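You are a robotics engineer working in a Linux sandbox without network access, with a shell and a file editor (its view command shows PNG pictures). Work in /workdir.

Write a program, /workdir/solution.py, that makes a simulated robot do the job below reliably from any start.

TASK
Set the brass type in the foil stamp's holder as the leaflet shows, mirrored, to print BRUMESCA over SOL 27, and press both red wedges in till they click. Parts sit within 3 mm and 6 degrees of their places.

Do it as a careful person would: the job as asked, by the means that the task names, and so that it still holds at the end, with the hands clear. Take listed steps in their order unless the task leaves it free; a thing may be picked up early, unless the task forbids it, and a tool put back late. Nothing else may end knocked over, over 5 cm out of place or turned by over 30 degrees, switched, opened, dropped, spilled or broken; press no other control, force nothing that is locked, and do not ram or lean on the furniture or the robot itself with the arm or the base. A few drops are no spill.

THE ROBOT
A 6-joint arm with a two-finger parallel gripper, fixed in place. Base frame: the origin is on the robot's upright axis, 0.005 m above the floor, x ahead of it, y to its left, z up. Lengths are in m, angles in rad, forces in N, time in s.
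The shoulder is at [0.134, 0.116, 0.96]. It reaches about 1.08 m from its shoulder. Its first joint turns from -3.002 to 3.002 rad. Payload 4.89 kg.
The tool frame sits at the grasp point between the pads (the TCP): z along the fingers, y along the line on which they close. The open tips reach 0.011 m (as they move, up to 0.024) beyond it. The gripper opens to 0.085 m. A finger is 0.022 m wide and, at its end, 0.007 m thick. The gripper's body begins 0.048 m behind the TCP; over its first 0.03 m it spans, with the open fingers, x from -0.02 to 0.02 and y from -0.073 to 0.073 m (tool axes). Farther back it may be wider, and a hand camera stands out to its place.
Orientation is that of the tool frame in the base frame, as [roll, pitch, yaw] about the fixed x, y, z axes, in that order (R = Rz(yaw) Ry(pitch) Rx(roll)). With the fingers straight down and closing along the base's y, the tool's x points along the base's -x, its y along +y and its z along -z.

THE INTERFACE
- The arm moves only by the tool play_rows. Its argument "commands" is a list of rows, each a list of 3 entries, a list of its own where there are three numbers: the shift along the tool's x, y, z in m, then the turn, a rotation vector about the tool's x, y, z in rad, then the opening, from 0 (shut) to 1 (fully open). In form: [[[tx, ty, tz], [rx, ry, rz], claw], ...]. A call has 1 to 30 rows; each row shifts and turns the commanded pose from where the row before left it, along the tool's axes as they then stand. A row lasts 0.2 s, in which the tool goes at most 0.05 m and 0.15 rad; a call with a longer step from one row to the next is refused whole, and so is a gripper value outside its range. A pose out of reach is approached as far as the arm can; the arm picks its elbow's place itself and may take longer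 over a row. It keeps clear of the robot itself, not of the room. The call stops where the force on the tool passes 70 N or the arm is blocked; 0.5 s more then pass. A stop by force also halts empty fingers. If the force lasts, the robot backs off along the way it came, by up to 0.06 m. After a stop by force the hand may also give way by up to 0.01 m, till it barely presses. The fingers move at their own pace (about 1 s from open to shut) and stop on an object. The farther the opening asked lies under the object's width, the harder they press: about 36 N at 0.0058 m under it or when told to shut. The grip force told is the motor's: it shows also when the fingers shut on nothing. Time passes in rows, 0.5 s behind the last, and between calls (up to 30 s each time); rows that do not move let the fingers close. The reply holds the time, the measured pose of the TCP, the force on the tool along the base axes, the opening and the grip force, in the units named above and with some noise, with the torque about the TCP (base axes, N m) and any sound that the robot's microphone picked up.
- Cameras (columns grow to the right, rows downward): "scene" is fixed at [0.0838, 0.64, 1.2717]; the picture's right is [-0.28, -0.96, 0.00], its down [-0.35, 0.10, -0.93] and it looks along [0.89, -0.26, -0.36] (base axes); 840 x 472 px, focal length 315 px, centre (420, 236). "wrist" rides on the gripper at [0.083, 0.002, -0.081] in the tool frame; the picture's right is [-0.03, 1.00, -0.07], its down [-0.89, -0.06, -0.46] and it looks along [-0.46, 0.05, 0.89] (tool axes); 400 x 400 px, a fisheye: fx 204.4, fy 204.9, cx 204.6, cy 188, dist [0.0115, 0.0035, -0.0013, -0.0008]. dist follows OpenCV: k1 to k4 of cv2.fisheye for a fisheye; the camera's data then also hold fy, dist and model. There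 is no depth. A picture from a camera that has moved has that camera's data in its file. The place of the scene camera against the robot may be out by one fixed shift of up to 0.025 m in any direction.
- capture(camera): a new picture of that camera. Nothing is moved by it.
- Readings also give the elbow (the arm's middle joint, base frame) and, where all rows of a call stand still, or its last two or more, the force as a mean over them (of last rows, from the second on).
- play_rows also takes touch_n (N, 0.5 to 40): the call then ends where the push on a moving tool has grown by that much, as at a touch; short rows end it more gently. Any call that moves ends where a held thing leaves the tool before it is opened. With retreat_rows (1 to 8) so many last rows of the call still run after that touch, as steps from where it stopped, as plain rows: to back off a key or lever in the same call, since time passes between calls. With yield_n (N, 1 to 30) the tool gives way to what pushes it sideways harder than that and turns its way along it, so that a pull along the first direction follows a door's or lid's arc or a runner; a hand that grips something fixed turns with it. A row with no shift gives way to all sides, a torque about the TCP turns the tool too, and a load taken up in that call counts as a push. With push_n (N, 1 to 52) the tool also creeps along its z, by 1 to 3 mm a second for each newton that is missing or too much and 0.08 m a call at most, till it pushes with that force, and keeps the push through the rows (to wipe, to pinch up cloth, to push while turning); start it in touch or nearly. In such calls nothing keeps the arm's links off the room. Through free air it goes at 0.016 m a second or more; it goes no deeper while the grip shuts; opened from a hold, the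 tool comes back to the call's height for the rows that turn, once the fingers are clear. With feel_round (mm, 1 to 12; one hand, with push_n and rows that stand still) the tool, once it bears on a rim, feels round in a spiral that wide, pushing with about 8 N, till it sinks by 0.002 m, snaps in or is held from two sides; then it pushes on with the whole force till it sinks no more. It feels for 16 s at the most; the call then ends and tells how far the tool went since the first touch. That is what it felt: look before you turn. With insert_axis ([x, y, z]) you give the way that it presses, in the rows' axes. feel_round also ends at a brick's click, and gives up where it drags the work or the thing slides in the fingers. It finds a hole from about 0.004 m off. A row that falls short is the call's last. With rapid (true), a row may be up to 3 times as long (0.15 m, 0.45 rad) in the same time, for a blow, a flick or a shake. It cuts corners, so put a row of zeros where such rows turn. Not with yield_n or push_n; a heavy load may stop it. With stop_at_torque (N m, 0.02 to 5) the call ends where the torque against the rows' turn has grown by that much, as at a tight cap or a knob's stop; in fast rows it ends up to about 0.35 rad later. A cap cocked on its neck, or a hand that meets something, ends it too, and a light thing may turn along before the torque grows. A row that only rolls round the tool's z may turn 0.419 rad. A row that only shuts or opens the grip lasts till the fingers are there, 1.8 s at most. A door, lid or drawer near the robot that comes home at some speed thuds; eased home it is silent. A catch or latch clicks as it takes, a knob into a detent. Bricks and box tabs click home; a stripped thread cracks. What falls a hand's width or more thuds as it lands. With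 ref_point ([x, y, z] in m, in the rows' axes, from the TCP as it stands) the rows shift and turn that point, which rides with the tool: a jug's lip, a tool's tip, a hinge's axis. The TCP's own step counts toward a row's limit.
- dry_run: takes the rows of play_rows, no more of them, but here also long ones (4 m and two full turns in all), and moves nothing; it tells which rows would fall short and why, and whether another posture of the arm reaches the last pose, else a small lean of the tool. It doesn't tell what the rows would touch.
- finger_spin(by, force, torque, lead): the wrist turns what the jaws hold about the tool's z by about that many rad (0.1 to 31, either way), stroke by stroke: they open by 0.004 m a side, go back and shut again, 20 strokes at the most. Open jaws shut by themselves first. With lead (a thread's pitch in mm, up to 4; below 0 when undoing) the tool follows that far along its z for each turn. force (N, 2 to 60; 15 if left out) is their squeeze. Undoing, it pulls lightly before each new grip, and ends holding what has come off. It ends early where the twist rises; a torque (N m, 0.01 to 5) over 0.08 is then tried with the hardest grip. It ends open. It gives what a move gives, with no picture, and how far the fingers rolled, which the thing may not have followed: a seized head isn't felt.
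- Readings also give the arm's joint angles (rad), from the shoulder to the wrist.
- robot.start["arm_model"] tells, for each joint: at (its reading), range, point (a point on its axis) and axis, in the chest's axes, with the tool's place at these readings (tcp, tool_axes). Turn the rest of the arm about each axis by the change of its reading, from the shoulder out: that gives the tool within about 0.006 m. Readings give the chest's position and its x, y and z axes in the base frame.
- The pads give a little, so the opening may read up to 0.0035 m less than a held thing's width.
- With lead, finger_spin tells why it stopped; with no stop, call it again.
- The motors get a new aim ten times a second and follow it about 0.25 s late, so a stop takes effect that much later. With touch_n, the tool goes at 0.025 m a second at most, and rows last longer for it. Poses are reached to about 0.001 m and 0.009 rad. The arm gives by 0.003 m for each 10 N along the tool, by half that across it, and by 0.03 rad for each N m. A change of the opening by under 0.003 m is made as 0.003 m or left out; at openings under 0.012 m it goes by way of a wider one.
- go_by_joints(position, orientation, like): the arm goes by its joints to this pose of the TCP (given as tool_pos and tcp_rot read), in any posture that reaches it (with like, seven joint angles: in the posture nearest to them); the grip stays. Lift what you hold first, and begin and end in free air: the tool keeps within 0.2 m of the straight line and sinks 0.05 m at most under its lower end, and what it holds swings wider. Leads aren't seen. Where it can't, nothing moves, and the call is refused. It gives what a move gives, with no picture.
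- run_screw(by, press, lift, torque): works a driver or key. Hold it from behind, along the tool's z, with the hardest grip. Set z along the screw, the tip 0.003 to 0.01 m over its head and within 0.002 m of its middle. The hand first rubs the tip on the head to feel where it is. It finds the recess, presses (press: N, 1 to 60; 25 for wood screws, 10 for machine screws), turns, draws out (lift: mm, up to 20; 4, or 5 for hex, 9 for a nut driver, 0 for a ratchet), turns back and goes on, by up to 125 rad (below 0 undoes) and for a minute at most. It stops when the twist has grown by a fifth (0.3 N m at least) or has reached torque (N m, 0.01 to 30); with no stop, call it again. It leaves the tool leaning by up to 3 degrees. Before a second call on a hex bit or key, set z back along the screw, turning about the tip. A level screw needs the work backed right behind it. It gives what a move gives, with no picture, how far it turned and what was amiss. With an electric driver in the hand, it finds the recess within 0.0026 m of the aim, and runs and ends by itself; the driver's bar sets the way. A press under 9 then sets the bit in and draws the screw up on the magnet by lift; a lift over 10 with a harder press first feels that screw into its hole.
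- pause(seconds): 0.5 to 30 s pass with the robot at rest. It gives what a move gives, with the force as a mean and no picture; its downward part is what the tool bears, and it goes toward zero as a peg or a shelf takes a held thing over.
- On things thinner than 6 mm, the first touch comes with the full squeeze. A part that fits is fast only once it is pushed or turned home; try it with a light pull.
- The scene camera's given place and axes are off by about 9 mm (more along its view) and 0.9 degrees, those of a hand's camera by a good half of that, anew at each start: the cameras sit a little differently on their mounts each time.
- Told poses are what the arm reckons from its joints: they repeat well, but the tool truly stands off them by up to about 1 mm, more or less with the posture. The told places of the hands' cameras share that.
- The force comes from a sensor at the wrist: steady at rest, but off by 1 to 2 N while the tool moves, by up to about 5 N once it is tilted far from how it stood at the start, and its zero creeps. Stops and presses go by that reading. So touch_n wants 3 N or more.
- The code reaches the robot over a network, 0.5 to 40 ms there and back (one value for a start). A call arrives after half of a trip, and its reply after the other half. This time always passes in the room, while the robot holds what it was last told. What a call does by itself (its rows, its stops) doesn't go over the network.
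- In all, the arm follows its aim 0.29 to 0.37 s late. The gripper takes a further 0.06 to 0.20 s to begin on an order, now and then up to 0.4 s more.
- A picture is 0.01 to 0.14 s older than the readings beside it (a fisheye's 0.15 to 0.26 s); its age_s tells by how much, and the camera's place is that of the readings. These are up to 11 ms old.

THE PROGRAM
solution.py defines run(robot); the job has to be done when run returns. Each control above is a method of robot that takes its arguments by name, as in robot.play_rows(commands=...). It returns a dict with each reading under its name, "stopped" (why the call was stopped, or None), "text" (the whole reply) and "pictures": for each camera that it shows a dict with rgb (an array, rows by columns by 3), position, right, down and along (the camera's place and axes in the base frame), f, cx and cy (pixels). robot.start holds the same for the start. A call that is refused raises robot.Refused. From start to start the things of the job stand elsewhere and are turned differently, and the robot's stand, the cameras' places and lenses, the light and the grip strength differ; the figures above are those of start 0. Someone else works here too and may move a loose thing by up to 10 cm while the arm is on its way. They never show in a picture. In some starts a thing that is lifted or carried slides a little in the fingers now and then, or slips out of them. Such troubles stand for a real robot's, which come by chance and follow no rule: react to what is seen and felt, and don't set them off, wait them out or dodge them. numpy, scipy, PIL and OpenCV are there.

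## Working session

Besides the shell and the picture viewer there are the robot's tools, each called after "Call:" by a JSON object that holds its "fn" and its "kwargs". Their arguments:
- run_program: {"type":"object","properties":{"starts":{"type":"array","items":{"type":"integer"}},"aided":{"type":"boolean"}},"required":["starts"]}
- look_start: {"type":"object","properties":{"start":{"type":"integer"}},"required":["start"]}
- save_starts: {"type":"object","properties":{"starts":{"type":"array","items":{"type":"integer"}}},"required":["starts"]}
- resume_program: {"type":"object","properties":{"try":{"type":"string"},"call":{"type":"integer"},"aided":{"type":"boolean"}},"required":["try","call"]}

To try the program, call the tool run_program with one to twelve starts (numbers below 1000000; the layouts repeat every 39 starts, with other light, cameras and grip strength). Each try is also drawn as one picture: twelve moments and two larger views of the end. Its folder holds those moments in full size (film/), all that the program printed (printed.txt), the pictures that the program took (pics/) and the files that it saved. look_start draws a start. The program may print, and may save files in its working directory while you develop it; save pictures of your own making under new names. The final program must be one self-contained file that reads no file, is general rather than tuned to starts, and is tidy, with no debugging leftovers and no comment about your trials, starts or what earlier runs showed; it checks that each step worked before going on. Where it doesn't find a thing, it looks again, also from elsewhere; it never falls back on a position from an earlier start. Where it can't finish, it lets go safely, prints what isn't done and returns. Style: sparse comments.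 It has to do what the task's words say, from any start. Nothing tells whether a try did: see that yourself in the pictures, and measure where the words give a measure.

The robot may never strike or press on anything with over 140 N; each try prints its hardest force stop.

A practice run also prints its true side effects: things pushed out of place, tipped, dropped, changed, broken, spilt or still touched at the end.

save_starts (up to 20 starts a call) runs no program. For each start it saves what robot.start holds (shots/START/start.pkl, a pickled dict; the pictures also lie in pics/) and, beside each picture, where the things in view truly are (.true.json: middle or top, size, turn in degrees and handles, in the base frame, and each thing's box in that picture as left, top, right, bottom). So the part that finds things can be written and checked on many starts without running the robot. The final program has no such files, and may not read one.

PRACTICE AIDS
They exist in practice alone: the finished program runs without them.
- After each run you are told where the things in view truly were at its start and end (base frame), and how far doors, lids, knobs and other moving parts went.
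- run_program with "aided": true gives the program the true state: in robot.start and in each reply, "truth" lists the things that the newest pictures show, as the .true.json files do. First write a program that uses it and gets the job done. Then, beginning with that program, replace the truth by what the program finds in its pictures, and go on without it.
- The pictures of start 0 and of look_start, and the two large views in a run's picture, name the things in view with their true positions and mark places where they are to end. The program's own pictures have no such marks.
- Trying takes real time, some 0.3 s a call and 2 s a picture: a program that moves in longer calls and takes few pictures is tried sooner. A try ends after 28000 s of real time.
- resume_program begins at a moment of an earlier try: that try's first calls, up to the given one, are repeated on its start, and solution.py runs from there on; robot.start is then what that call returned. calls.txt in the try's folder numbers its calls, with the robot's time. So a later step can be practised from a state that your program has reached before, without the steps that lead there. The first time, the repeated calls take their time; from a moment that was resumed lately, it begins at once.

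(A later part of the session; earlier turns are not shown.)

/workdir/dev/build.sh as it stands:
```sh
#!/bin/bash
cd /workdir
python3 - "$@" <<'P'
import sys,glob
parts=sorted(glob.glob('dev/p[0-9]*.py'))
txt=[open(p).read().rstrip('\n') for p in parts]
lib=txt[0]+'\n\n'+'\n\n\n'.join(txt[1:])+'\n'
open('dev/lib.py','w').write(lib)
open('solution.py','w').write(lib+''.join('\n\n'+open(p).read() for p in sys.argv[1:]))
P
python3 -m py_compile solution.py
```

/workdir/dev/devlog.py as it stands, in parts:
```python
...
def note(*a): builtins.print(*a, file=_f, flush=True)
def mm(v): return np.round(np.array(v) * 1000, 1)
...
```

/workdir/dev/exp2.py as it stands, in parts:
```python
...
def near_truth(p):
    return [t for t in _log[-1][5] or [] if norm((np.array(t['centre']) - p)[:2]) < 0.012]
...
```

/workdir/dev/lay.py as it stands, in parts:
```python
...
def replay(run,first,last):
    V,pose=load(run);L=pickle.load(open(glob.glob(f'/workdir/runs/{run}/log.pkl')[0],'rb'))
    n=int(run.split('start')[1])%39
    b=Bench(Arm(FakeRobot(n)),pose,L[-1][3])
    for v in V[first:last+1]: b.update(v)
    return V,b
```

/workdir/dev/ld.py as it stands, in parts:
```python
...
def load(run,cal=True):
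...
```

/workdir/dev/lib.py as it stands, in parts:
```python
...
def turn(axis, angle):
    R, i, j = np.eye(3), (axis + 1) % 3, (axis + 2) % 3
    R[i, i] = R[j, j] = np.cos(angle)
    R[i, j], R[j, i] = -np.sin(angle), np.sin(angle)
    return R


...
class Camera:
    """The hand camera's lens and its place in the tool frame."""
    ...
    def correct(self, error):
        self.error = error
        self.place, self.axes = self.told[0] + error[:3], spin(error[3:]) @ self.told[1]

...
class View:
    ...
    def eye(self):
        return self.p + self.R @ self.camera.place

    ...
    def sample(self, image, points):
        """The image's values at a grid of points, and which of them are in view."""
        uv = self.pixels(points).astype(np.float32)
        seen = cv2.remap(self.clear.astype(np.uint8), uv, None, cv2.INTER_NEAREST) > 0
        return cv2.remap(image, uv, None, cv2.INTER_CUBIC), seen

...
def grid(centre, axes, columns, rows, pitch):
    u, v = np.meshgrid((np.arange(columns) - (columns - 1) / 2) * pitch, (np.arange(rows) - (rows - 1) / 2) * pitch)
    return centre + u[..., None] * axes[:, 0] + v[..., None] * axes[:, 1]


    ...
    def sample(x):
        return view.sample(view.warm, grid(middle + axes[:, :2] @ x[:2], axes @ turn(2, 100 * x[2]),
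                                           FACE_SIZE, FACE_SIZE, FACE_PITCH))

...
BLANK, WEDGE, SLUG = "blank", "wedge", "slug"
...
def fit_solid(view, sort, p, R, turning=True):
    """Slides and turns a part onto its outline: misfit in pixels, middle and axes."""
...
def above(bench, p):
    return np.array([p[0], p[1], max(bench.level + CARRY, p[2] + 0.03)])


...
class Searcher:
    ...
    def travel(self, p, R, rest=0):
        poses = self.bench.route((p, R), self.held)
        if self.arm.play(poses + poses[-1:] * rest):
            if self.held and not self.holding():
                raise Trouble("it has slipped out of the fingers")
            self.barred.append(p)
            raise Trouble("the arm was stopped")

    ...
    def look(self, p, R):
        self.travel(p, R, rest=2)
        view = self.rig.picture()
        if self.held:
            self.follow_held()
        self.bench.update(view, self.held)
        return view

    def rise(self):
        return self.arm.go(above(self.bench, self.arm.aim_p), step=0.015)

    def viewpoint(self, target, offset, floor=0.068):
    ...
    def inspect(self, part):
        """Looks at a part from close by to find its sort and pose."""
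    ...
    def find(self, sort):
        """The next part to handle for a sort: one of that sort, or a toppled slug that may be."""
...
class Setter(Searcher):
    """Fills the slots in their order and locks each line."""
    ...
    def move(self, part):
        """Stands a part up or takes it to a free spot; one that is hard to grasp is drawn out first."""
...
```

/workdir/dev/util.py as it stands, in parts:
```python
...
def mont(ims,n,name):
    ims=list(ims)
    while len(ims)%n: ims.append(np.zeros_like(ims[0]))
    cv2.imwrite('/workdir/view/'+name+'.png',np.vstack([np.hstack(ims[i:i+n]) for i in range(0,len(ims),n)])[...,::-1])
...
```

```bash
cd /workdir && cat dev/exp8.py dev/rim3.py dev/chk.py dev/devlog.py dev/exp2.py; ls runs 2>/dev/null | tail -5; ls
```

```text
def _work(self):
    self.bench.setbacks = 1
    def tryit(f):
        try: f()
        except Trouble as t:
            note('SAYS', t); self.recover()
    def blank():
        part = self.find(BLANK)
        part.R = part.R @ turn(0, np.pi)
        for k in range(4):
            self.move(part)
            self.inspect(part)
    def letter():
        part = self.find('L')
        part.sort, part.R = SLUG, part.R @ turn(0, np.pi)
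        self.move(part); self.inspect(part)
        part.R = part.R @ turn(0, np.pi)
        self.move(part); self.inspect(part)
        if part.sort == SLUG and part.R[2, 2] < -0.5:
            part.R = part.R @ turn(0, np.pi); part.p[2] = self.bench.level + 0.009
            self.foot_is_up(part)
    tryit(blank); tryit(letter)
Setter.work = _work
Setter.final_check = lambda self: None
from chk import *
A=pickle.load(open('rims.pkl','rb'))
def rim_shade(view,p,R,backs):
    sides=[turn(2,heading(R[:,0])+quarter*np.pi/2) for quarter in range(4)]
    strips=[grid(p+0.0085*UP+half*axes[:,0],axes,29,41,0.00025) for axes,half in zip(sides,(0.0075,0.0095)*2)]
    colours=view.sample(view.rgb,np.vstack(strips))[0].mean(axis=0)
    brass,bench=np.linalg.lstsq(np.column_stack([colours[4:8].mean(0),colours[-5:].mean(0)]),colours.T,rcond=None)[0]
    out=[]
    for edge in (np.sum(1-bench)-0.5,np.interp(0.5,np.maximum.accumulate(bench),np.arange(29)),np.interp(0.35,np.maximum.accumulate(bench),np.arange(29))):
        out+=[np.interp(edge-b,np.arange(29),1-brass-bench) for b in backs]
    return out
X=[];y=[];B=(2,3,4,5,6)
for a in A:
    v=View(a[7],a[8],a[9],a[10],a[11]);c=a[4]
    f=min((fit_solid(v,BLANK,np.array([*c[:2],a[6][2]+0.009]),turn(2,t)) for t in np.arange(6)*np.pi/6),key=lambda f:f[0])
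    if f[0]<0.7 and norm((v.eye-f[1])[:2])<0.015: X.append(rim_shade(v,f[1],f[2],B));y.append(a[3]>90)
X=np.array(X);y=np.array(y)
for (m,b),f in zip(product(('sum','half','.35'),B),X.T): print(m,b,np.sort(f[~y])[[len(f[~y])//2,-4,-3,-2,-1]].round(3),np.sort(f[y])[[0,1,2,3,y.sum()//2]].round(3),round((f[y].mean()-f[~y].mean())/(f[y].std()+f[~y].std()),2))
from lay import *
from PIL import Image
H=pickle.load(open('/workdir/dev/H.pkl','rb'))
ORDER=[*'BRUMESCASOL',BLANK,'2','7',WEDGE,WEDGE]
def check(n,txt):
    T=np.array(txt.split(),float).reshape(16,4);pose=(H[n%39] if n%39 in H else D[n%39][1]).copy();pose[2]=T[0,2]/1000-SLOTS[0][1][2];w=[0,0,0];used=set()
    for s,pl in SLOTS:
        e,i=min((norm(into_frame(pose,T[i,:3]/1000)-pl),i) for i in range(16) if ORDER[i]==s);used.add(i)
        a=abs(wrap(np.radians(T[i,3])-pose[3]));a=np.degrees(min(a,np.pi-a) if s in REVERSIBLE else a)
        w=[max(w[0],e*1000),max(w[1],a)]
    print(n,'worst %.1f mm %.1f deg'%tuple(w),len(used),'wedges below type by',T[0,2]-T[14:,2])
def ends(*runs):
    ims=[]
    for r in runs:
        for d in sorted(glob.glob(f'/workdir/runs/{r}_*')):
            f=sorted(glob.glob(d+'/pics/*wrist.png'),key=lambda f:int(f.split('/')[-1].split('_')[0]))[-1]
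            im=cv2.resize(np.array(Image.open(f).convert('RGB'))[10:250,80:320],(320,320),interpolation=cv2.INTER_CUBIC)
            cv2.putText(im,d.split('start')[1],(4,20),0,0.7,(0,0,255),2);ims.append(im)
    mont(ims,5,'a')
import json
def pics(run):
    F=sorted(glob.glob(f'/workdir/runs/{run}/pics/*wrist.png'),key=lambda f:int(f.split('/')[-1].split('_')[0]))
    return [(int(f.split('/')[-1].split('_')[0]),np.array(Image.open(f).convert('RGB')),json.load(open(f[:-3]+'json'))) for f in F]
def sheet(P,n=8,s=200):
    ims=[]
    for i,(k,im,j) in P:
        im=cv2.resize(im[20:300,60:340],(s,s),interpolation=cv2.INTER_AREA if s<280 else cv2.INTER_CUBIC);cv2.putText(im,str(i),(2,16),0,0.6,(0,0,255),2);ims.append(im)
    mont(ims,n,'a')
def views_of(run,logrun):
    V,pose=load(logrun);cam=V[0].camera;out=[]
    for k,im,j in pics(run):
        axes=np.column_stack([j['right'],j['down'],j['along']]);R=spin(rotvec(axes@cam.told[1].T));p=np.array(j['position'])-R@cam.told[0]
        out.append(View(cam,im,p,R,0.04))
    L=pickle.load(open(f'/workdir/runs/{logrun}/log.pkl','rb'))
    return out,Bench(Arm(FakeRobot(0)),pose,L[-1][3])
import pickle, time, builtins, traceback
np.set_printoptions(suppress=True, linewidth=200, legacy='1.25')
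_f = open('notes.txt', 'w')
_log = []
def note(*a): builtins.print(*a, file=_f, flush=True)
def mm(v): return np.round(np.array(v) * 1000, 1)
def _picture(self):
    r = self.robot.capture(camera='wrist')
    if not _log: _log.append(('start', np.array(self.robot.start['tool_pos']), Rotation.from_euler('xyz', self.robot.start['tcp_rot']).as_matrix(), self.robot.start['grip_width'], self.robot.start['pictures']['wrist'], self.robot.start.get('truth')))
    import sys
    _log.append((sys._getframe(1).f_code.co_name + '/' + sys._getframe(2).f_code.co_name, self.arm.p, self.arm.R, self.arm.width, r['pictures']['wrist'], r.get('truth')))
    v = View(self.camera, r['pictures']['wrist']['rgb'], self.arm.p, self.arm.R, self.arm.width)
    v.truth, v.index = r.get('truth'), len(_log) - 1
    return v
Rig.picture = _picture
def save_log(rig):
    pickle.dump(_log + [('result', rig.holder, rig.camera.error, rig.leaflet)], open('log.pkl', 'wb'))
def wrapm(cls, name, after=None, before=None):
    f = getattr(cls, name)
    def g(self, *a, **k):
        if before: before(self, *a, **k)
        r = 'EXC'
        try:
            r = f(self, *a, **k)
            return r
        finally:
            if after: after(self, r, *a, **k)
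    setattr(cls, name, g)
_G = {}
wrapm(Rig, '__init__', lambda self, r, robot: _G.update(rig=self))
wrapm(Setter, '__init__', lambda self, r, rig: (_G.update(s=self), note('holder', rig.holder.round(4), rig.camera.error.round(4), mm(self.bench.local(rig.leaflet[:3])))))
def near_truth(p):
    return [t for t in _log[-1][5] or [] if norm((np.array(t['centre']) - p)[:2]) < 0.012]
def n_inspect(self, r, part):
    note('  inspect #%d' % (len(_log) - 1), part.sort, 'ASKEW' * part.askew, mm(self.bench.local(part.p)), None if part.R is None else part.R[2].round(1) + 0, [(t['name'], mm(part.p - t['centre']).tolist(), t['tilt']) for t in near_truth(part.p)], len(self.bench.loose))
wrapm(Searcher, 'inspect', n_inspect)
wrapm(Bench, 'carve', lambda self, r, g, part: note('    carve #%d' % (len(_log) - 1), part.colour, mm(r[0]), mm(self.local(r[1])), [len(x) for x in g]))
wrapm(Searcher, 'survey', lambda self, r, *a: note('  SURVEY #%d' % (len(_log) - 1), a, len(self.bench.loose)))
wrapm(Setter, 'fill_slot', None, lambda self: note('==', len(self.bench.set), SLOTS[len(self.bench.set)][0], self.arm.reply['time_s']))
def n_take(self, r, part, g):
    note('  take', np.round(self.arm.posture(g.p, g.R), 2), 'ROUGH' * bool(g.rough), 'skew', round(g.skew, 2), 'w', mm(g.width), mm(self.arm.width), 'room', mm(room_for(self.bench, g.p, g.R, g.opening, part)), 'grip', self.arm.reply['grip_force'])
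wrapm(Setter, 'take', n_take)
wrapm(Setter, 'drag', lambda self, r, part, p, R, way: note('  DRAG', np.round(self.arm.posture(p, R), 2), mm(way @ self.bench.axes), mm(self.bench.local(part.p))))
def b_insert(self, place): _G['seat'] = []
wrapm(Arm, 'reach', lambda self, r, *a, **k: k.get('step') == 0.0016 and _G['seat'].append(_G['s'].bench.local(self.p + self.R @ _G['s'].hold[0])))
wrapm(Setter, 'insert', lambda self, r, place: note('  insert #%d' % (len(_log) - 1), 'seat', [mm(s - place).tolist() for s in _G['seat']], 'RETRY' * (len(_G['seat']) > 1)), b_insert)
def n_track(self, r, view, part, **k):
    if r is None or norm(r - part.p) > 0.001: note('    track #%d' % view.index, None if r is None else mm((r - part.p) @ self.bench.axes))
wrapm(Setter, 'track', n_track)
wrapm(Setter, 'sits', lambda self, r, view, i: r or note('  sits #%d' % view.index, i, 'NO '))
wrapm(Setter, 'press', lambda self, r: note('  PRESS', self.arm.clicks, self.locked))
def short(reply): return '%s f%s w%s %s' % (reply['time_s'], reply['force'], reply['grip_width'], (reply['stopped'] or '')[:70])
def print(*a):
    builtins.print(*a)
    s = _G.get('s')
    note('  SAYS #%d' % (len(_log) - 1), *a, *((mm(s.bench.local(s.arm.p)), short(s.arm.reply)) if s else ()))
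def n_play(self, r, poses, **o):
    if self.reply.get('heard'): note('  HEARD', self.reply['heard'], o, self.reply['time_s'])
wrapm(Arm, 'play', n_play)
_run = run
def run(robot):
    t0 = time.process_time()
    try:
        _run(robot)
        rig = _G['rig']
        note('END', rig.arm.reply['time_s'], len(_log), round(time.process_time() - t0))
    except Exception:
        note('CRASH', traceback.format_exc())
    finally:
        save_log(_G['rig'])
wrapm(Arm, 'grip', lambda self, r, o, rest=0: rest and o < 0.02 and (self.width < 0.015 or self.width > 0.021) and note('    GRIP ROUGH', mm(o), mm(self.width)))
_rim = rim_shade
def rim_shade(view, p, R):
    r = _rim(view, p, R)
    note('    RIM carve_ #%d' % view.index, round(r, 3), mm(view.eye - p), [(t['name'], t['tilt']) for t in near_truth(p)])
    return r
038_start52
038_start53
039_start54
039_start55
039_start56
__pycache__
dev
notes.txt
pics
py
runs
shots
solution.py
start0
view
```

```bash
cd /workdir && cat dev/p2_cam.py dev/p8_plan.py
```

```text
class Camera:
    """The hand camera's lens and its place in the tool frame."""

    def __init__(self, picture, p, R):
        self.f = np.array([picture["f"], picture["fy"]])
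        self.centre = np.array([picture["cx"], picture["cy"]])
        self.dist = np.array(picture["dist"])
        axes = np.column_stack([picture["right"], picture["down"], picture["along"]])
        self.told = R.T @ (picture["position"] - p), spin(rotvec(R.T @ axes))
        self.correct(np.zeros(6))
        rows, columns = picture["rgb"].shape[:2]
        xy = (np.dstack(np.meshgrid(np.arange(columns), np.arange(rows))) - self.centre) / self.f
        radius = norm(xy, axis=2) + 1e-9
        angle = radius
        for _ in range(8):
            angle = radius / self.stretch(np.minimum(angle, 1.3))
        self.rays = np.dstack([xy * (np.sin(angle) / radius)[..., None], np.cos(angle)])
        lit = cv2.medianBlur(picture["rgb"].max(axis=2), 5) > 30
        self.field = angle < np.percentile(angle[lit], 99.5) - 0.02

    def correct(self, error):
        self.error = error
        self.place, self.axes = self.told[0] + error[:3], spin(error[3:]) @ self.told[1]

    def stretch(self, angle):
        return 1 + angle ** 2 * np.polyval(self.dist[::-1], angle ** 2)

    def pixels(self, tool_points):
        q = (tool_points - self.place) @ self.axes
        radius = np.hypot(q[..., 0], q[..., 1]) + 1e-12
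        angle = np.minimum(np.arctan2(radius, q[..., 2]), 1.6)
        return self.centre + self.f * q[..., :2] * (angle * self.stretch(angle) / radius)[..., None]

    def clear_of_hand(self, opening, margin):
        d = self.rays @ self.axes.T
        clear = self.field.copy()
        tip = tip_reach(opening)
        for x in np.linspace(-0.0115, 0.0115, 7):
            q = self.place + d * ((x - self.place[0]) / np.minimum(d[..., 0], -1e-6))[..., None]
            y, back = abs(q[..., 1]) - opening / 2, tip + margin - q[..., 2]
            clear &= ~((back > 0) & (y > -margin) & (y < 0.008 + 0.15 * back + margin))
        return clear & ~((back > 0.034) & (y > -margin - 0.6 * (back - 0.034))) & (q[..., 2] > margin - 0.046)


class View:
    def __init__(self, camera, rgb, p, R, opening):
        self.camera, self.p, self.R, self.opening = camera, p, R, opening
        self.rgb = rgb.astype(np.float32)
        self.grey = self.rgb.mean(axis=2)
        self.warm = self.rgb[..., :2].mean(axis=2)
        self.clear = camera.clear_of_hand(opening, 0.0012 if camera.error.any() else 0.007)
        self.free = self.clear

    @property
    def eye(self):
        return self.p + self.R @ self.camera.place

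    @property
    @lru_cache(maxsize=1)
    def tones(self):
        """The picture at twice its size, as red, green and blue against the bench's own."""
        usable = self.clear & (blur(self.rgb, 1.5).max(axis=2) < 243)
        bench = np.median(self.rgb[usable & (self.grey >= np.percentile(self.grey[usable], 70))], axis=0)
        rgb = cv2.resize(blur(self.rgb, 0.6), None, fx=2, fy=2)
        tones = (rgb + 12) / (bench + 12)
        return np.moveaxis(np.where(rgb > 248, tones.max(axis=2, keepdims=True), tones), 2, 0)

    @cached_property
    def plain(self):
        r, g, b = self.tones
        return (r < 1.13 * g) & (g < 1.13 * b)

    @cached_property
    def masks(self):
        def grown(core, chroma):
            pale = chroma > np.maximum(0.11, 0.5 * cv2.dilate(chroma, np.ones((7, 7))))
            pale = cv2.morphologyEx((core | pale).astype(np.uint8), cv2.MORPH_CLOSE, np.ones((5, 5)))
            labels = cv2.connectedComponents(pale)[1]
            return binary_fill_holes(np.isin(labels, np.unique(labels[core])) & (pale > 0)).astype(np.uint8)

        r, g, b = self.tones
        reddish = np.log(r / g) > 1.5 * np.log(g / b)
        return {"brass": grown((g > 1.27 * b) & (r > 1.4 * b) & ~reddish, (np.minimum(r, g) - b) * ~reddish),
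                "red": grown((r > 1.43 * g) & reddish, (r - np.maximum(g, b)) * reddish)}

    @cached_property
    def depths(self):
        """How many pixels each place lies inside a patch of each colour; negative outside."""
        def inside(mask):
            return np.maximum(cv2.distanceTransform(mask, cv2.DIST_L2, 5) - 0.5, 0).clip(max=200) / 2
        return {colour: cv2.resize(inside(mask) - inside(1 - mask), None, fx=0.5, fy=0.5, interpolation=cv2.INTER_AREA)
                for colour, mask in self.masks.items()}

    @cached_property
    def solids(self):
        """Like depths, with notches, glare and the type's dark faces counted in."""
        r, g, b = (cv2.resize(tone, None, fx=0.5, fy=0.5, interpolation=cv2.INTER_AREA) for tone in self.tones)
        letter = cv2.distanceTransform(np.uint8((np.minimum(r, g) - b < 0.1) | (g < 0.6)), cv2.DIST_L2, 5)
        face = (letter == 0) | ((letter < 12) & (g < 0.5) & (r > 0.94 * b))
        _, labels, stats, _ = cv2.connectedComponentsWithStats(np.uint8(self.grey > 225))
        glare = (self.grey > 238) & (stats[labels, 4] < 1200)
        solids = {}
        for colour, depth in self.depths.items():
            mask = (depth > 0) | (glare & (depth > -20)) | (face & (colour == "brass"))
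            grown = cv2.distanceTransform(np.uint8(~mask), cv2.DIST_L2, 5) < 6.5
            solids[colour] = cv2.distanceTransform(np.uint8(grown), cv2.DIST_L2, 5) - 6.5
        return solids

    def pixels(self, points):
        return self.camera.pixels((points - self.p) @ self.R)

    def sample(self, image, points):
        """The image's values at a grid of points, and which of them are in view."""
        uv = self.pixels(points).astype(np.float32)
        seen = cv2.remap(self.clear.astype(np.uint8), uv, None, cv2.INTER_NEAREST) > 0
        return cv2.remap(image, uv, None, cv2.INTER_CUBIC), seen

    def on_level(self, column, row, height):
        d = self.camera.rays[row, column] @ (self.R @ self.camera.axes).T
        return self.eye + d * ((height - self.eye[2]) / np.minimum(d[..., 2], -1e-3))[..., None]


def grid(centre, axes, columns, rows, pitch):
    u, v = np.meshgrid((np.arange(columns) - (columns - 1) / 2) * pitch, (np.arange(rows) - (rows - 1) / 2) * pitch)
    return centre + u[..., None] * axes[:, 0] + v[..., None] * axes[:, 1]


def blur(image, sigma):
    return cv2.GaussianBlur(image.astype(np.float32), (0, 0), sigma)


def solve(residual, x, scale, prior=None, rounds=3, step=1e-5):
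    """Gauss-Newton with Cauchy weights; prior is (mean, weight) for each unknown."""
    x = np.array(x, float)
    mean, weight = prior or (x, np.full(len(x), 1e-2))
    hold = np.diag(np.square(weight))
    for _ in range(rounds):
        r = residual(x)
        J = np.column_stack([(residual(x + e) - residual(x - e)) / (2 * step) for e in np.eye(len(x)) * step])
        dx = np.zeros(len(x))
        for _ in range(6):
            Jw = J.T / (1 + ((r + J @ dx) / scale) ** 2)
            dx = -np.linalg.solve(Jw @ J + hold, Jw @ r + hold @ (x - mean))
        x = x + dx
    return x


def find_edges(view, image, points, along, towards, reach, contrast):
    """For each model point, the nearby pixel where the image rises most in the given direction."""
    uv = view.pixels(points)
    t = view.pixels(points + along * 1e-4) - uv
    n = np.column_stack([t[:, 1], -t[:, 0]]) / (norm(t, axis=1)[:, None] + 1e-12)
    n *= np.sign(np.sum(n * (view.pixels(points + towards * 1e-4) - uv), axis=1))[:, None]
    steps = np.arange(-reach - 0.75, reach + 0.76, 0.25)
    line = (uv[:, None] + n[:, None] * steps[:, None]).astype(np.float32)
    profile = map_coordinates(image, [line[..., 1], line[..., 0]], order=3)
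    rise = profile[:, 4:] - profile[:, :-4]
    i, k = np.arange(len(uv)), rise[:, 1:-1].argmax(axis=1) + 1
    a, b, c = rise[i, k - 1], rise[i, k], rise[i, k + 1]
    offset = steps[k + 2] + 0.25 * np.clip(0.5 * (a - c) / np.minimum(a - 2 * b + c, -1e-9), -1, 1)
    seen = cv2.remap(view.clear.astype(np.uint8), line, None, cv2.INTER_NEAREST).all(axis=1)
    return uv + n * offset[:, None], n, seen & (b > contrast) & (b >= a) & (b >= c), seen
ROOM = 0.0025
SLACK = 0.011
SET_BACK = 0.0058
LEANS = (0, -0.3, -0.48, -0.58, 0.3, 0.5, 0.65, 0.8, 0.9, 1.0, 1.1)


class Grasp:
    """A pose for closing the fingers. A rough grasp leaves it open how the part comes to lie between them."""

    def __init__(self, tip, R, width, skew=0.0, rough=False):
        self.p, self.R, self.width, self.skew, self.rough = tip - tip_reach(width) * R[:, 2], R, width, skew, rough
        self.opening = width * np.cos(skew) + 0.021 * abs(np.sin(skew)) + SLACK


def above(bench, p):
    return np.array([p[0], p[1], max(bench.level + CARRY, p[2] + 0.03)])


def room_for(bench, p, R, opening, part):
    room = bench.gap(p, R, opening, part)
    return room if room < -0.01 else min(room, bench.gap(above(bench, p), R, opening, part))


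def setting_grasp(bench, part):
    """An upright grasp that leaves free the side which will meet the line, or None."""
    if part.askew or part.R[2, 2] < 0.97:
        return None
    foot = part.p - rest_height(part.sort, part.R) * UP
    options = []
    for flip, side, height in product((0, np.pi) if part.sort in REVERSIBLE else (0,), (0, np.pi),
                                      (0.0115,) if part.sort == BLANK else (0.0125, 0.0155)):
        yaw = heading(part.R[:, 0]) + flip
        grasp = Grasp(foot + turn(2, yaw) @ [-SET_BACK, 0, height], pointing(yaw + side), 0.02)
        room = room_for(bench, grasp.p, grasp.R, grasp.opening, part)
        if room >= ROOM:
            cost = 100 * height - 200 * min(room, 0.008) + 0.1 * abs(bench.arm.posture(grasp.p, grasp.R)[5])
            options.append((cost, grasp, yaw))
    if not options:
        return None
    _, grasp, yaw = min(options, key=lambda option: option[0])
    part.R = turn(2, yaw)
    return grasp


def moving_grasps(part):
    """Grasps across a part's level axes with the turn about each that stands it up, plainest first."""
    top = 2 * rest_height(part.sort, part.R)
    foot = part.p - top / 2 * UP
    tries = part.failures + max(part.moves - 2, 0)
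    options, variety = [], np.random.default_rng(tries)
    for axis, side in product(np.argsort(abs(part.R[2]))[:2], (-1, 1)):
        if abs(part.R[2, axis]) > 0.35:
            continue
        yaw, width = heading(part.R[:, axis]) + side * np.pi / 2, np.ptp(corners(part.sort)[:, axis])
        tilt = np.arctan2(part.R[:, 2] @ turn(2, yaw)[:, 0], part.R[2, 2])
        turns = [] if axis == 2 else [(0, tilt)] if abs(tilt) < 1.7 else [(0, tilt - np.sign(tilt) * np.pi / 2)]
        if axis == 2 or abs(tilt) > 0.8:
            turns.append((6 + 2 * (axis == 2), 0))
        for (detour, swing), skew, lean, along, lift in product(
                turns, np.linspace(-0.78, 0.78, 9), LEANS, np.linspace(-0.01, 0.01, 11), (0, 0.003, 0.006, 0.009)):
            height = max(0.008, 0.0035 + 0.011 * abs(np.sin(lean))) + lift
            play = 0.0101 * np.cos(0.8 * lean) - 0.006 * abs(skew) + 0.005 * abs(np.sin(lean)) * (abs(swing) < 0.5)
            covered = abs(along - 0.009 * np.sin(lean)) < play
            if covered and -0.6 < lean + swing < 1.12 and height < top - 0.0025 and min(abs(skew), abs(swing)) < 0.5:
                cost = detour + abs(lean) + 3 * abs(skew) + 150 * abs(along - 0.006 * np.sin(lean)) + 150 * lift
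                cost += min(tries, 3) * variety.random()
                options.append((cost, yaw + skew, lean, along, height, width, skew, swing))
    for cant, (_, yaw, lean, along, height, width, skew, swing) in product((0, 0.17, -0.17), sorted(options)):
        if not cant or abs(swing) < 0.5:
            tip, R = foot + turn(2, yaw) @ [along, 0, height], turn(2, yaw) @ turn(0, cant) @ pointing(0, lean)
            yield Grasp(tip, R, width, skew, cant or abs(skew) > 0.5), swing


def rough_grasps(bench, part):
    """Wide, deep grasps for a part whose attitude is not known, plainest first."""
    over_rails = bench.level + RAIL_TOP + ROOM + 1e-4
    heights = [z for z in over_rails + 0.003 * np.arange(-7, 9) if -0.0105 < z - part.p[2] < 0.002]
    options, variety = [], np.random.default_rng(bench.setbacks)
    for eighth, lean, along, z, opening in product(range(8), (0, -0.3, 0.3), np.linspace(-0.01, 0.01, 11), heights, (0.044, 0.036)):
        cost = eighth % 2 * 2 + 4 * abs(lean) + 100 * abs(along) + 400 * z - 100 * opening
        options.append((cost + 0.5 * part.failures * variety.random(), eighth, lean, along, z, opening))
    for _, eighth, lean, along, z, opening in sorted(options):
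        yaw = heading(part.R[:, 0]) + eighth * np.pi / 4
        grasp = Grasp(part.p * [1, 1, 0] + turn(2, yaw) @ [along, 0, z + 0.011 * abs(lean)], pointing(yaw, lean), 0.018, rough=True)
        grasp.opening = opening
        yield grasp, 0.0


def levelled(R):
    """The nearest axes with which the fingers close along a level line."""
    return spin(np.arcsin(R[2, 1]) * turn(2, heading(R[:, 1]))[:, 1]) @ R


def hold_of(part, grasp):
    """A part's middle and axes in the tool frame once the fingers have squared it up."""
    return (part.p - grasp.p) @ grasp.R * [1, 0, 1], levelled(grasp.R).T @ turn(2, grasp.skew) @ part.R


def landing(bench, part, hold, R, opening, spots, least=-0.004):
    """The tool's pose that stands a held part on one of the spots, tilted like R; or None."""
    height = rest_height(part.sort, R @ hold[1]) - (R @ hold[0])[2]
    balls = hand_balls(round(opening, 3))
    under = np.min(height + balls[:, :3] @ R[2] - balls[:, 3])
    if under < least:
        return None
    height += max(0.004 - under, 0)
    for spot in spots:
        options = []
        for yaw in np.arange(16) * np.pi / 8:
            turned = turn(2, yaw) @ R
            p = spot - (turned @ hold[0]) * [1, 1, 0] + height * UP
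            room = room_for(bench, p, turned, opening, part)
            if room >= ROOM:
                pitch, _, roll = bench.arm.posture(p, turned)[3:]
                # A part left lying is easiest to stand up with its head towards the robot.
                away = (turned @ hold[1])[:2, 2] @ (spot - bench.arm.shoulder)[:2]
                options.append((0.3 * abs(wrap(yaw)) + 0.2 * abs(roll) + abs(pitch) + 3 * away, (p, turned)))
        if options:
            return min(options, key=lambda option: option[0])[1]
    return None


def plan_move(bench, part, least):
    """A grasp, and the tool's tilt for putting the part down, that bring it nearer to being set; or None."""
    spots, best = bench.free_spots(part), None
    for grasp, swing in rough_grasps(bench, part) if part.askew else moving_grasps(part):
        room = room_for(bench, grasp.p, grasp.R, grasp.opening, part)
        if room >= least and bench.gap(grasp.p, grasp.R, grasp.width, part) >= least:
            R = levelled(grasp.R) @ turn(1, swing)
            if landing(bench, part, hold_of(part, grasp), R, grasp.opening, spots, ROOM):
                best, least = (grasp, R), min(room + 0.0015, ROOM)
                if room >= ROOM:
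                    break
    return best


def plan_drag(bench, part):
    """The tool's pose with the shut fingertips on top of a part, and the way to draw it into the open; or None."""
    ways = []
    for angle in np.arange(16) * np.pi / 8:
        track = np.linspace(part.p, part.p + 0.06 * turn(2, angle)[:, 0], 13)
        q = bench.local(track)
        room = np.min([bench.furniture_distance(track), bench.holder_distance(q), bench.parts_distance(q, part),
                       (q[:, :2] - WORK_AREA[0]).min(axis=1)], axis=0)
        if room.min() > min(room[0] - 0.001, 0.018):
            ways.append((norm(q[-1, :2] - [0, -0.1]) - min(room[-1], 0.06), track[-1] - track[0]))
    top = part.p + (corners(part.sort) @ part.R[2]).max() * UP
    tips = grid(tip_reach(0) * UP, np.diag([22, 14, 0]), 2, 2, 0.001).reshape(-1, 3)
    for (_, way), lean, roll, yaw in product(sorted(ways, key=lambda way: way[0])[:4], (0, 0.4, -0.4, 0.8),
                                             (0, np.pi / 2, -np.pi / 2), np.arange(32) * np.pi / 16):
        R = pointing(yaw, lean) @ turn(2, roll)
        p = top - 0.06 * way - R @ tips[tips @ R[2] < (tips @ R[2]).min() + 1e-4].mean(axis=0)
        if all(room_for(bench, p + t * way, R, 0.0, part) >= 2 * ROOM for t in (0, 0.5, 1)):
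            return p, R, way
    return None
```

```bash
cd /workdir && grep -h RIM runs/039_*/notes.txt; cd dev; cat > rim4.py <<'E'
from chk import *
ims=[]
for run,idx in (('039_start54',(26,37,43,49)),('039_start55',(26,42,64)),('039_start56',(20,31,42))):
    L=pickle.load(open(f'/workdir/runs/{run}/log.pkl','rb'))
    cam=Camera(L[0][4],L[0][1],L[0][2]);cam.correct(L[-1][2])
    for i in idx:
        _,p,R,w,pic,tr=L[i];v=View(cam,pic['rgb'],p,R,w)
        t=min(tr,key=lambda t:norm((np.array(t['centre'])-v.eye)[:2])) if tr else None
        c=v.eye*[1,1,0]+[0,0,L[-1][1][2]+0.018]
        im=v.sample(v.rgb,grid(c,np.eye(3),250,250,0.00016))[0].clip(0,255).astype(np.uint8).copy()
        cv2.putText(im,run[-2:]+' %d'%i,(2,16),0,0.6,(0,0,255),2);ims.append(im)
mont(ims,5,'a')
E
../py rim4.py
```

```text
    RIM carve_ #26 0.012 [ 0.6  2.1 89.2] [('blank slug', 0)]
    RIM carve_ #37 0.034 [  0.1   0.8 110. ] [('blank slug', 180)]
    RIM carve_ #43 0.046 [ 0.6 -0.4 89.7] [('blank slug', 180)]
    RIM carve_ #49 0.032 [ 1.3  0.1 90.8] [('blank slug', 180)]
    RIM carve_ #26 0.023 [ 0.4  0.1 89.9] [('blank slug', 0)]
    RIM carve_ #42 0.126 [-0.5 -0.5 90.2] []
    RIM carve_ #64 0.053 [ 1.3 -0.2 90.3] [('letter l slug', 180)]
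    RIM carve_ #20 0.012 [-1.7 -1.  89.6] [('blank slug', 0)]
    RIM carve_ #31 0.105 [ 0.2  0.5 90.1] [('blank slug', 180)]
    RIM carve_ #42 0.01 [ 1.1 -1.6 90.4] [('blank slug', 0)]
```

View /workdir/view/a.png

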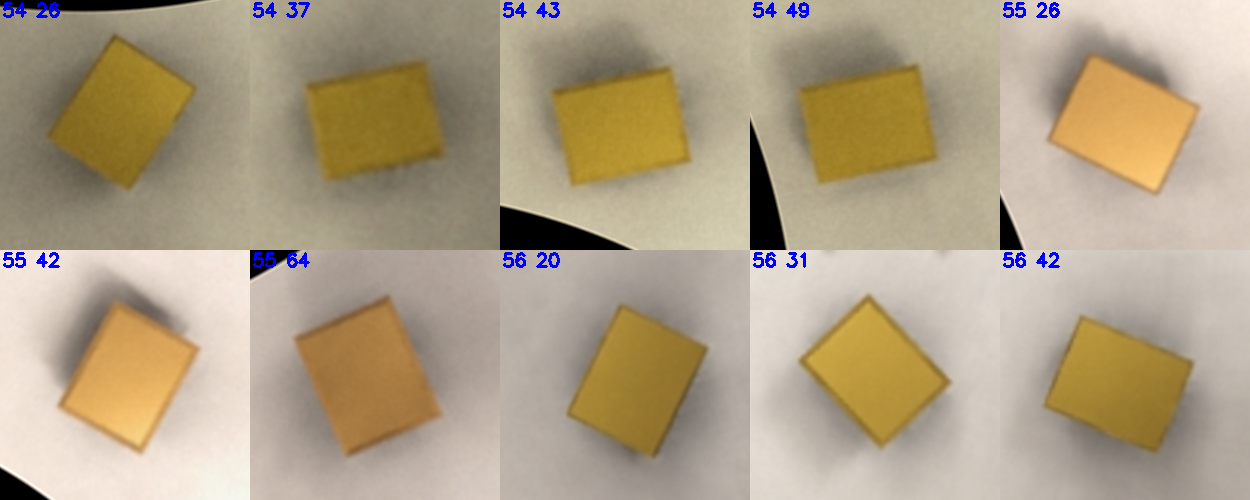

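```bash
cd /workdir/dev; cat > rim5.py <<'E'
from chk import *
import matplotlib; matplotlib.use('Agg'); import matplotlib.pyplot as plt
fig,ax=plt.subplots(2,5,figsize=(17,7));ax=ax.ravel();k=0
for run,idx in (('039_start54',(26,37,43,49)),('039_start55',(26,42,64)),('039_start56',(20,31,42))):
    L=pickle.load(open(f'/workdir/runs/{run}/log.pkl','rb'))
    cam=Camera(L[0][4],L[0][1],L[0][2]);cam.correct(L[-1][2])
    for i in idx:
        _,p,R,w,pic,tr=L[i];v=View(cam,pic['rgb'],p,R,w)
        c=v.eye*[1,1,0]+[0,0,L[-1][1][2]+0.009]
        f=min((fit_solid(v,BLANK,c,turn(2,t)) for t in np.arange(6)*np.pi/6),key=lambda f:f[0])
        p,R=f[1:]
        sides = [R @ turn(2, quarter * np.pi / 2) for quarter in range(4)]
        for axes,half in zip(sides,(0.0075,0.0095)*2):
            col=v.sample(v.rgb,grid(p+axes@[half,0,0.0085],axes,29,41,0.00025))[0].mean(0)
            b=np.linalg.lstsq(np.column_stack([col[4:8].mean(0),col[21:24].mean(0)]),col.T,rcond=None)[0]
            x=(np.arange(29)-16)*0.25
            l,=ax[k].plot(x,b.sum(0));ax[k].plot(x,0.7+0.1*b[1],c=l.get_color(),ls=':')
        ax[k].set_ylim(0.68,1.1);ax[k].grid();ax[k].set_title(f'{run[-2:]} {i}');k+=1
plt.tight_layout();plt.savefig('../view/a.png',dpi=80)
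E
../py rim5.py
```

```text
Traceback (most recent call last):
  File "/workdir/dev/rim5.py", line 2, in <module>
    import matplotlib; matplotlib.use('Agg'); import matplotlib.pyplot as plt
    ^^^^^^^^^^^^^^^^^
ModuleNotFoundError: No module named 'matplotlib'
```

View /workdir/view/a.png

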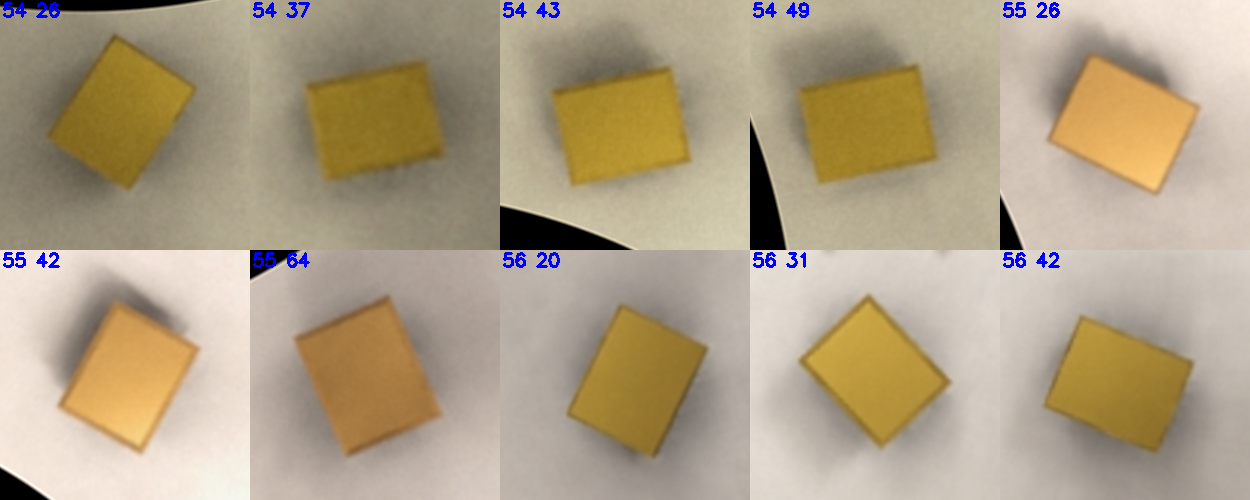

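```bash
cd /workdir/dev; cat > rim5.py <<'E'
from chk import *
ims=[]
for run,idx in (('039_start54',(26,37,43,49)),('039_start55',(26,42,64)),('039_start56',(20,31,42))):
    L=pickle.load(open(f'/workdir/runs/{run}/log.pkl','rb'))
    cam=Camera(L[0][4],L[0][1],L[0][2]);cam.correct(L[-1][2])
    for i in idx:
        _,p,R,w,pic,tr=L[i];v=View(cam,pic['rgb'],p,R,w)
        c=v.eye*[1,1,0]+[0,0,L[-1][1][2]+0.009]
        f=min((fit_solid(v,BLANK,c,turn(2,t)) for t in np.arange(6)*np.pi/6),key=lambda f:f[0])
        p,R=f[1:]
        sides = [R @ turn(2, quarter * np.pi / 2) for quarter in range(4)]
        im=np.full((320,290,3),255,np.uint8)
        Y=lambda y:(1.1-y)*700
        for y in (1,0.9,0.8,0.7): cv2.line(im,(0,int(Y(y))),(290,int(Y(y))),(200,200,200))
        for x in range(0,29,4): cv2.line(im,(x*10,0),(x*10,320),(200,200,200) if x!=16 else (0,0,0))
        for axes,half,cc in zip(sides,(0.0075,0.0095)*2,((255,0,0),(0,160,0),(0,0,255),(200,120,0))):
            col=v.sample(v.rgb,grid(p+axes@[half,0,0.0085],axes,29,41,0.00025))[0].mean(0)
            b=np.linalg.lstsq(np.column_stack([col[4:8].mean(0),col[21:24].mean(0)]),col.T,rcond=None)[0]
            for y,t in ((b.sum(0),2),(0.7+0.1*b[1],1)):
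                cv2.polylines(im,[np.column_stack([np.arange(29)*10,Y(y)]).astype(np.int32)],False,cc,t,cv2.LINE_AA)
        cv2.putText(im,run[-2:]+' %d'%i,(2,16),0,0.6,(0,0,0),2);ims.append(im)
mont(ims,5,'a')
E
../py rim5.py
```

```text
(no output)
```

View /workdir/view/a.png

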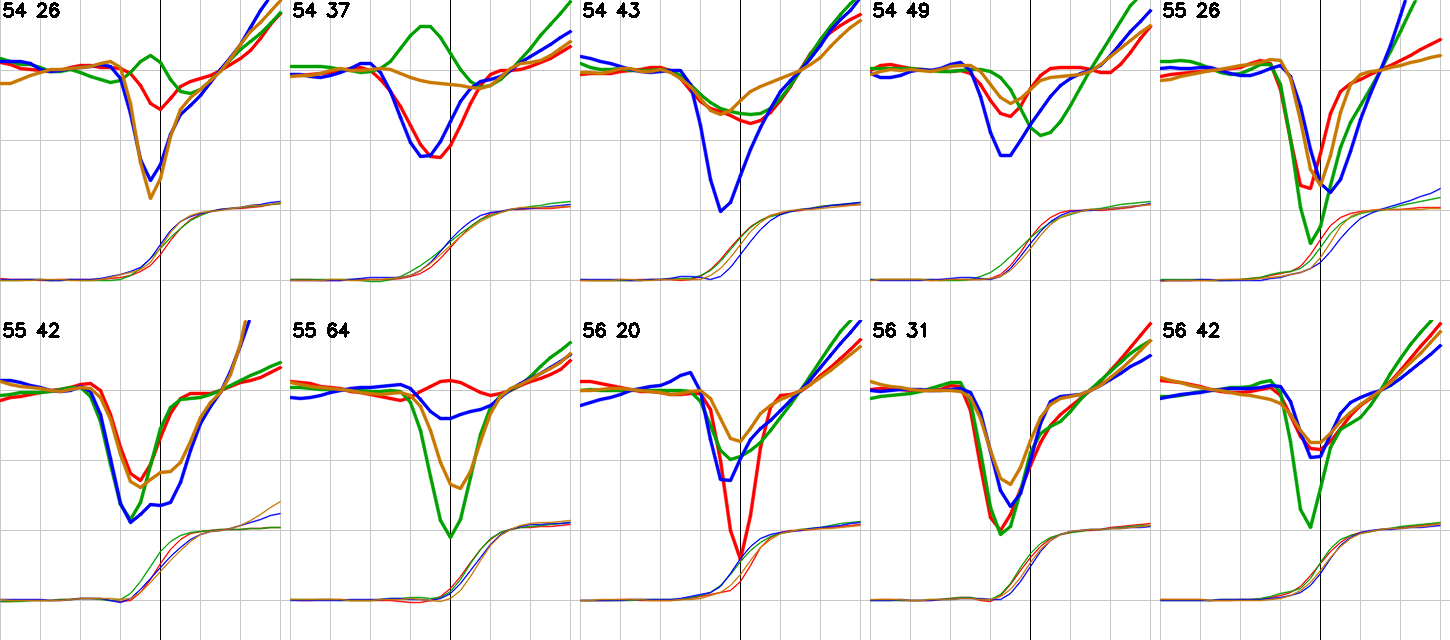

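```bash
cd /workdir; cat > dev/exp9.py <<'E'
def _work(self):
    def close(part, tag):
        for off in ([0, 0, 0.09], [0.001, 0.001, 0.08]):
            pose = self.viewpoint(part.p, np.array(off), floor=0.0)
            if pose:
                self.travel(above(self.bench, pose[0]), pose[1])
                view = self.look(*pose)
                note('CLOSE', tag, view.index, mm(view.eye - part.p), [(t['name'], t['tilt']) for t in near_truth(part.p)])
                self.rise()
    part = self.find(BLANK)
    close(part, 'up')
    part.R = part.R @ turn(0, np.pi)
    for k in range(2):
        self.move(part)
        self.inspect(part)
    close(part, 'down')
Setter.work = _work
Setter.final_check = lambda self: None
E
dev/build.sh dev/devlog.py dev/exp2.py dev/exp9.py; sed -n '/def vantage/,/^    def [a-u]/p' dev/p7_bench.py; sed -n '/^def hand_balls/,/^class/p' dev/p7_bench.py
```

```text
    def vantage(self, target, offset):
        """Places near target + offset for the camera, each with the tool's axes; handiest first."""
        arm, options = self.arm, []
        home = (arm.shoulder - target) * [1, 1, 0]
        facing = arm.posture(target, pointing(0))[0] + np.pi
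        roll = arm.posture(arm.aim_p, arm.aim_R)[5]
        for nearer, aside, higher in product((0, 0.025, 0.05, 0.09, 0.14), (0, 0.04, -0.04, 0.09, -0.09), (0, 0.02, 0.05)):
            eye = target + offset + nearer * home / norm(home) + self.axes @ [aside, 0, higher]
            if self.in_sight(eye, target):
                for lean, yaw in product((0, 0.3, 0.55, -0.25), np.append(np.linspace(-2.9, 2.9, 15), roll)):
                    cost = 30 * (nearer + abs(aside)) + 20 * higher + abs(lean) + 0.12 * abs(yaw - roll) + 0.05 * abs(yaw)
                    options.append((cost, eye, facing + yaw, lean))
        return ((eye, pointing(yaw, lean)) for _, eye, yaw, lean in sorted(options, key=lambda option: option[0]))

    def free_spots(self, part):
def hand_balls(opening):
    """Balls (middle and radius, in the tool frame) that cover the fingers, the gripper's body and the camera."""
    half, tip = opening / 2, tip_reach(opening)
    balls = [(0, 0, -0.09, 0.043), (0, 0, -0.13, 0.048), (0, 0, -0.18, 0.05), (0.08, 0, -0.09, 0.036)]
    for x, y in product((-1, 1), repeat=2):
        outer_link = np.linspace((0.008, half + 0.026, tip - 0.049, 0.007), (0.008, 0.056 + 0.1 * opening, -0.078, 0.01), 5)
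        inner_link = np.linspace((0.013, half + 0.008, tip - 0.045, 0.007), (0.013, 0.016, -0.065, 0.007), 3)
        pad = [(across, half + side * (0.007 + 0.14 * back), tip - back, 0)
               for across, back, side in product((0.004, 0.011), (0, 0.012, 0.025, 0.038), (0, 1))]
        balls.append(np.vstack([outer_link, inner_link, pad]) * [x, y, 1, 1])
    return np.vstack(balls)


def coarseness(view, p):
    d = view.eye - p
    return norm(d) ** 2 / max(d[2], 1e-3)


class Bench:
```

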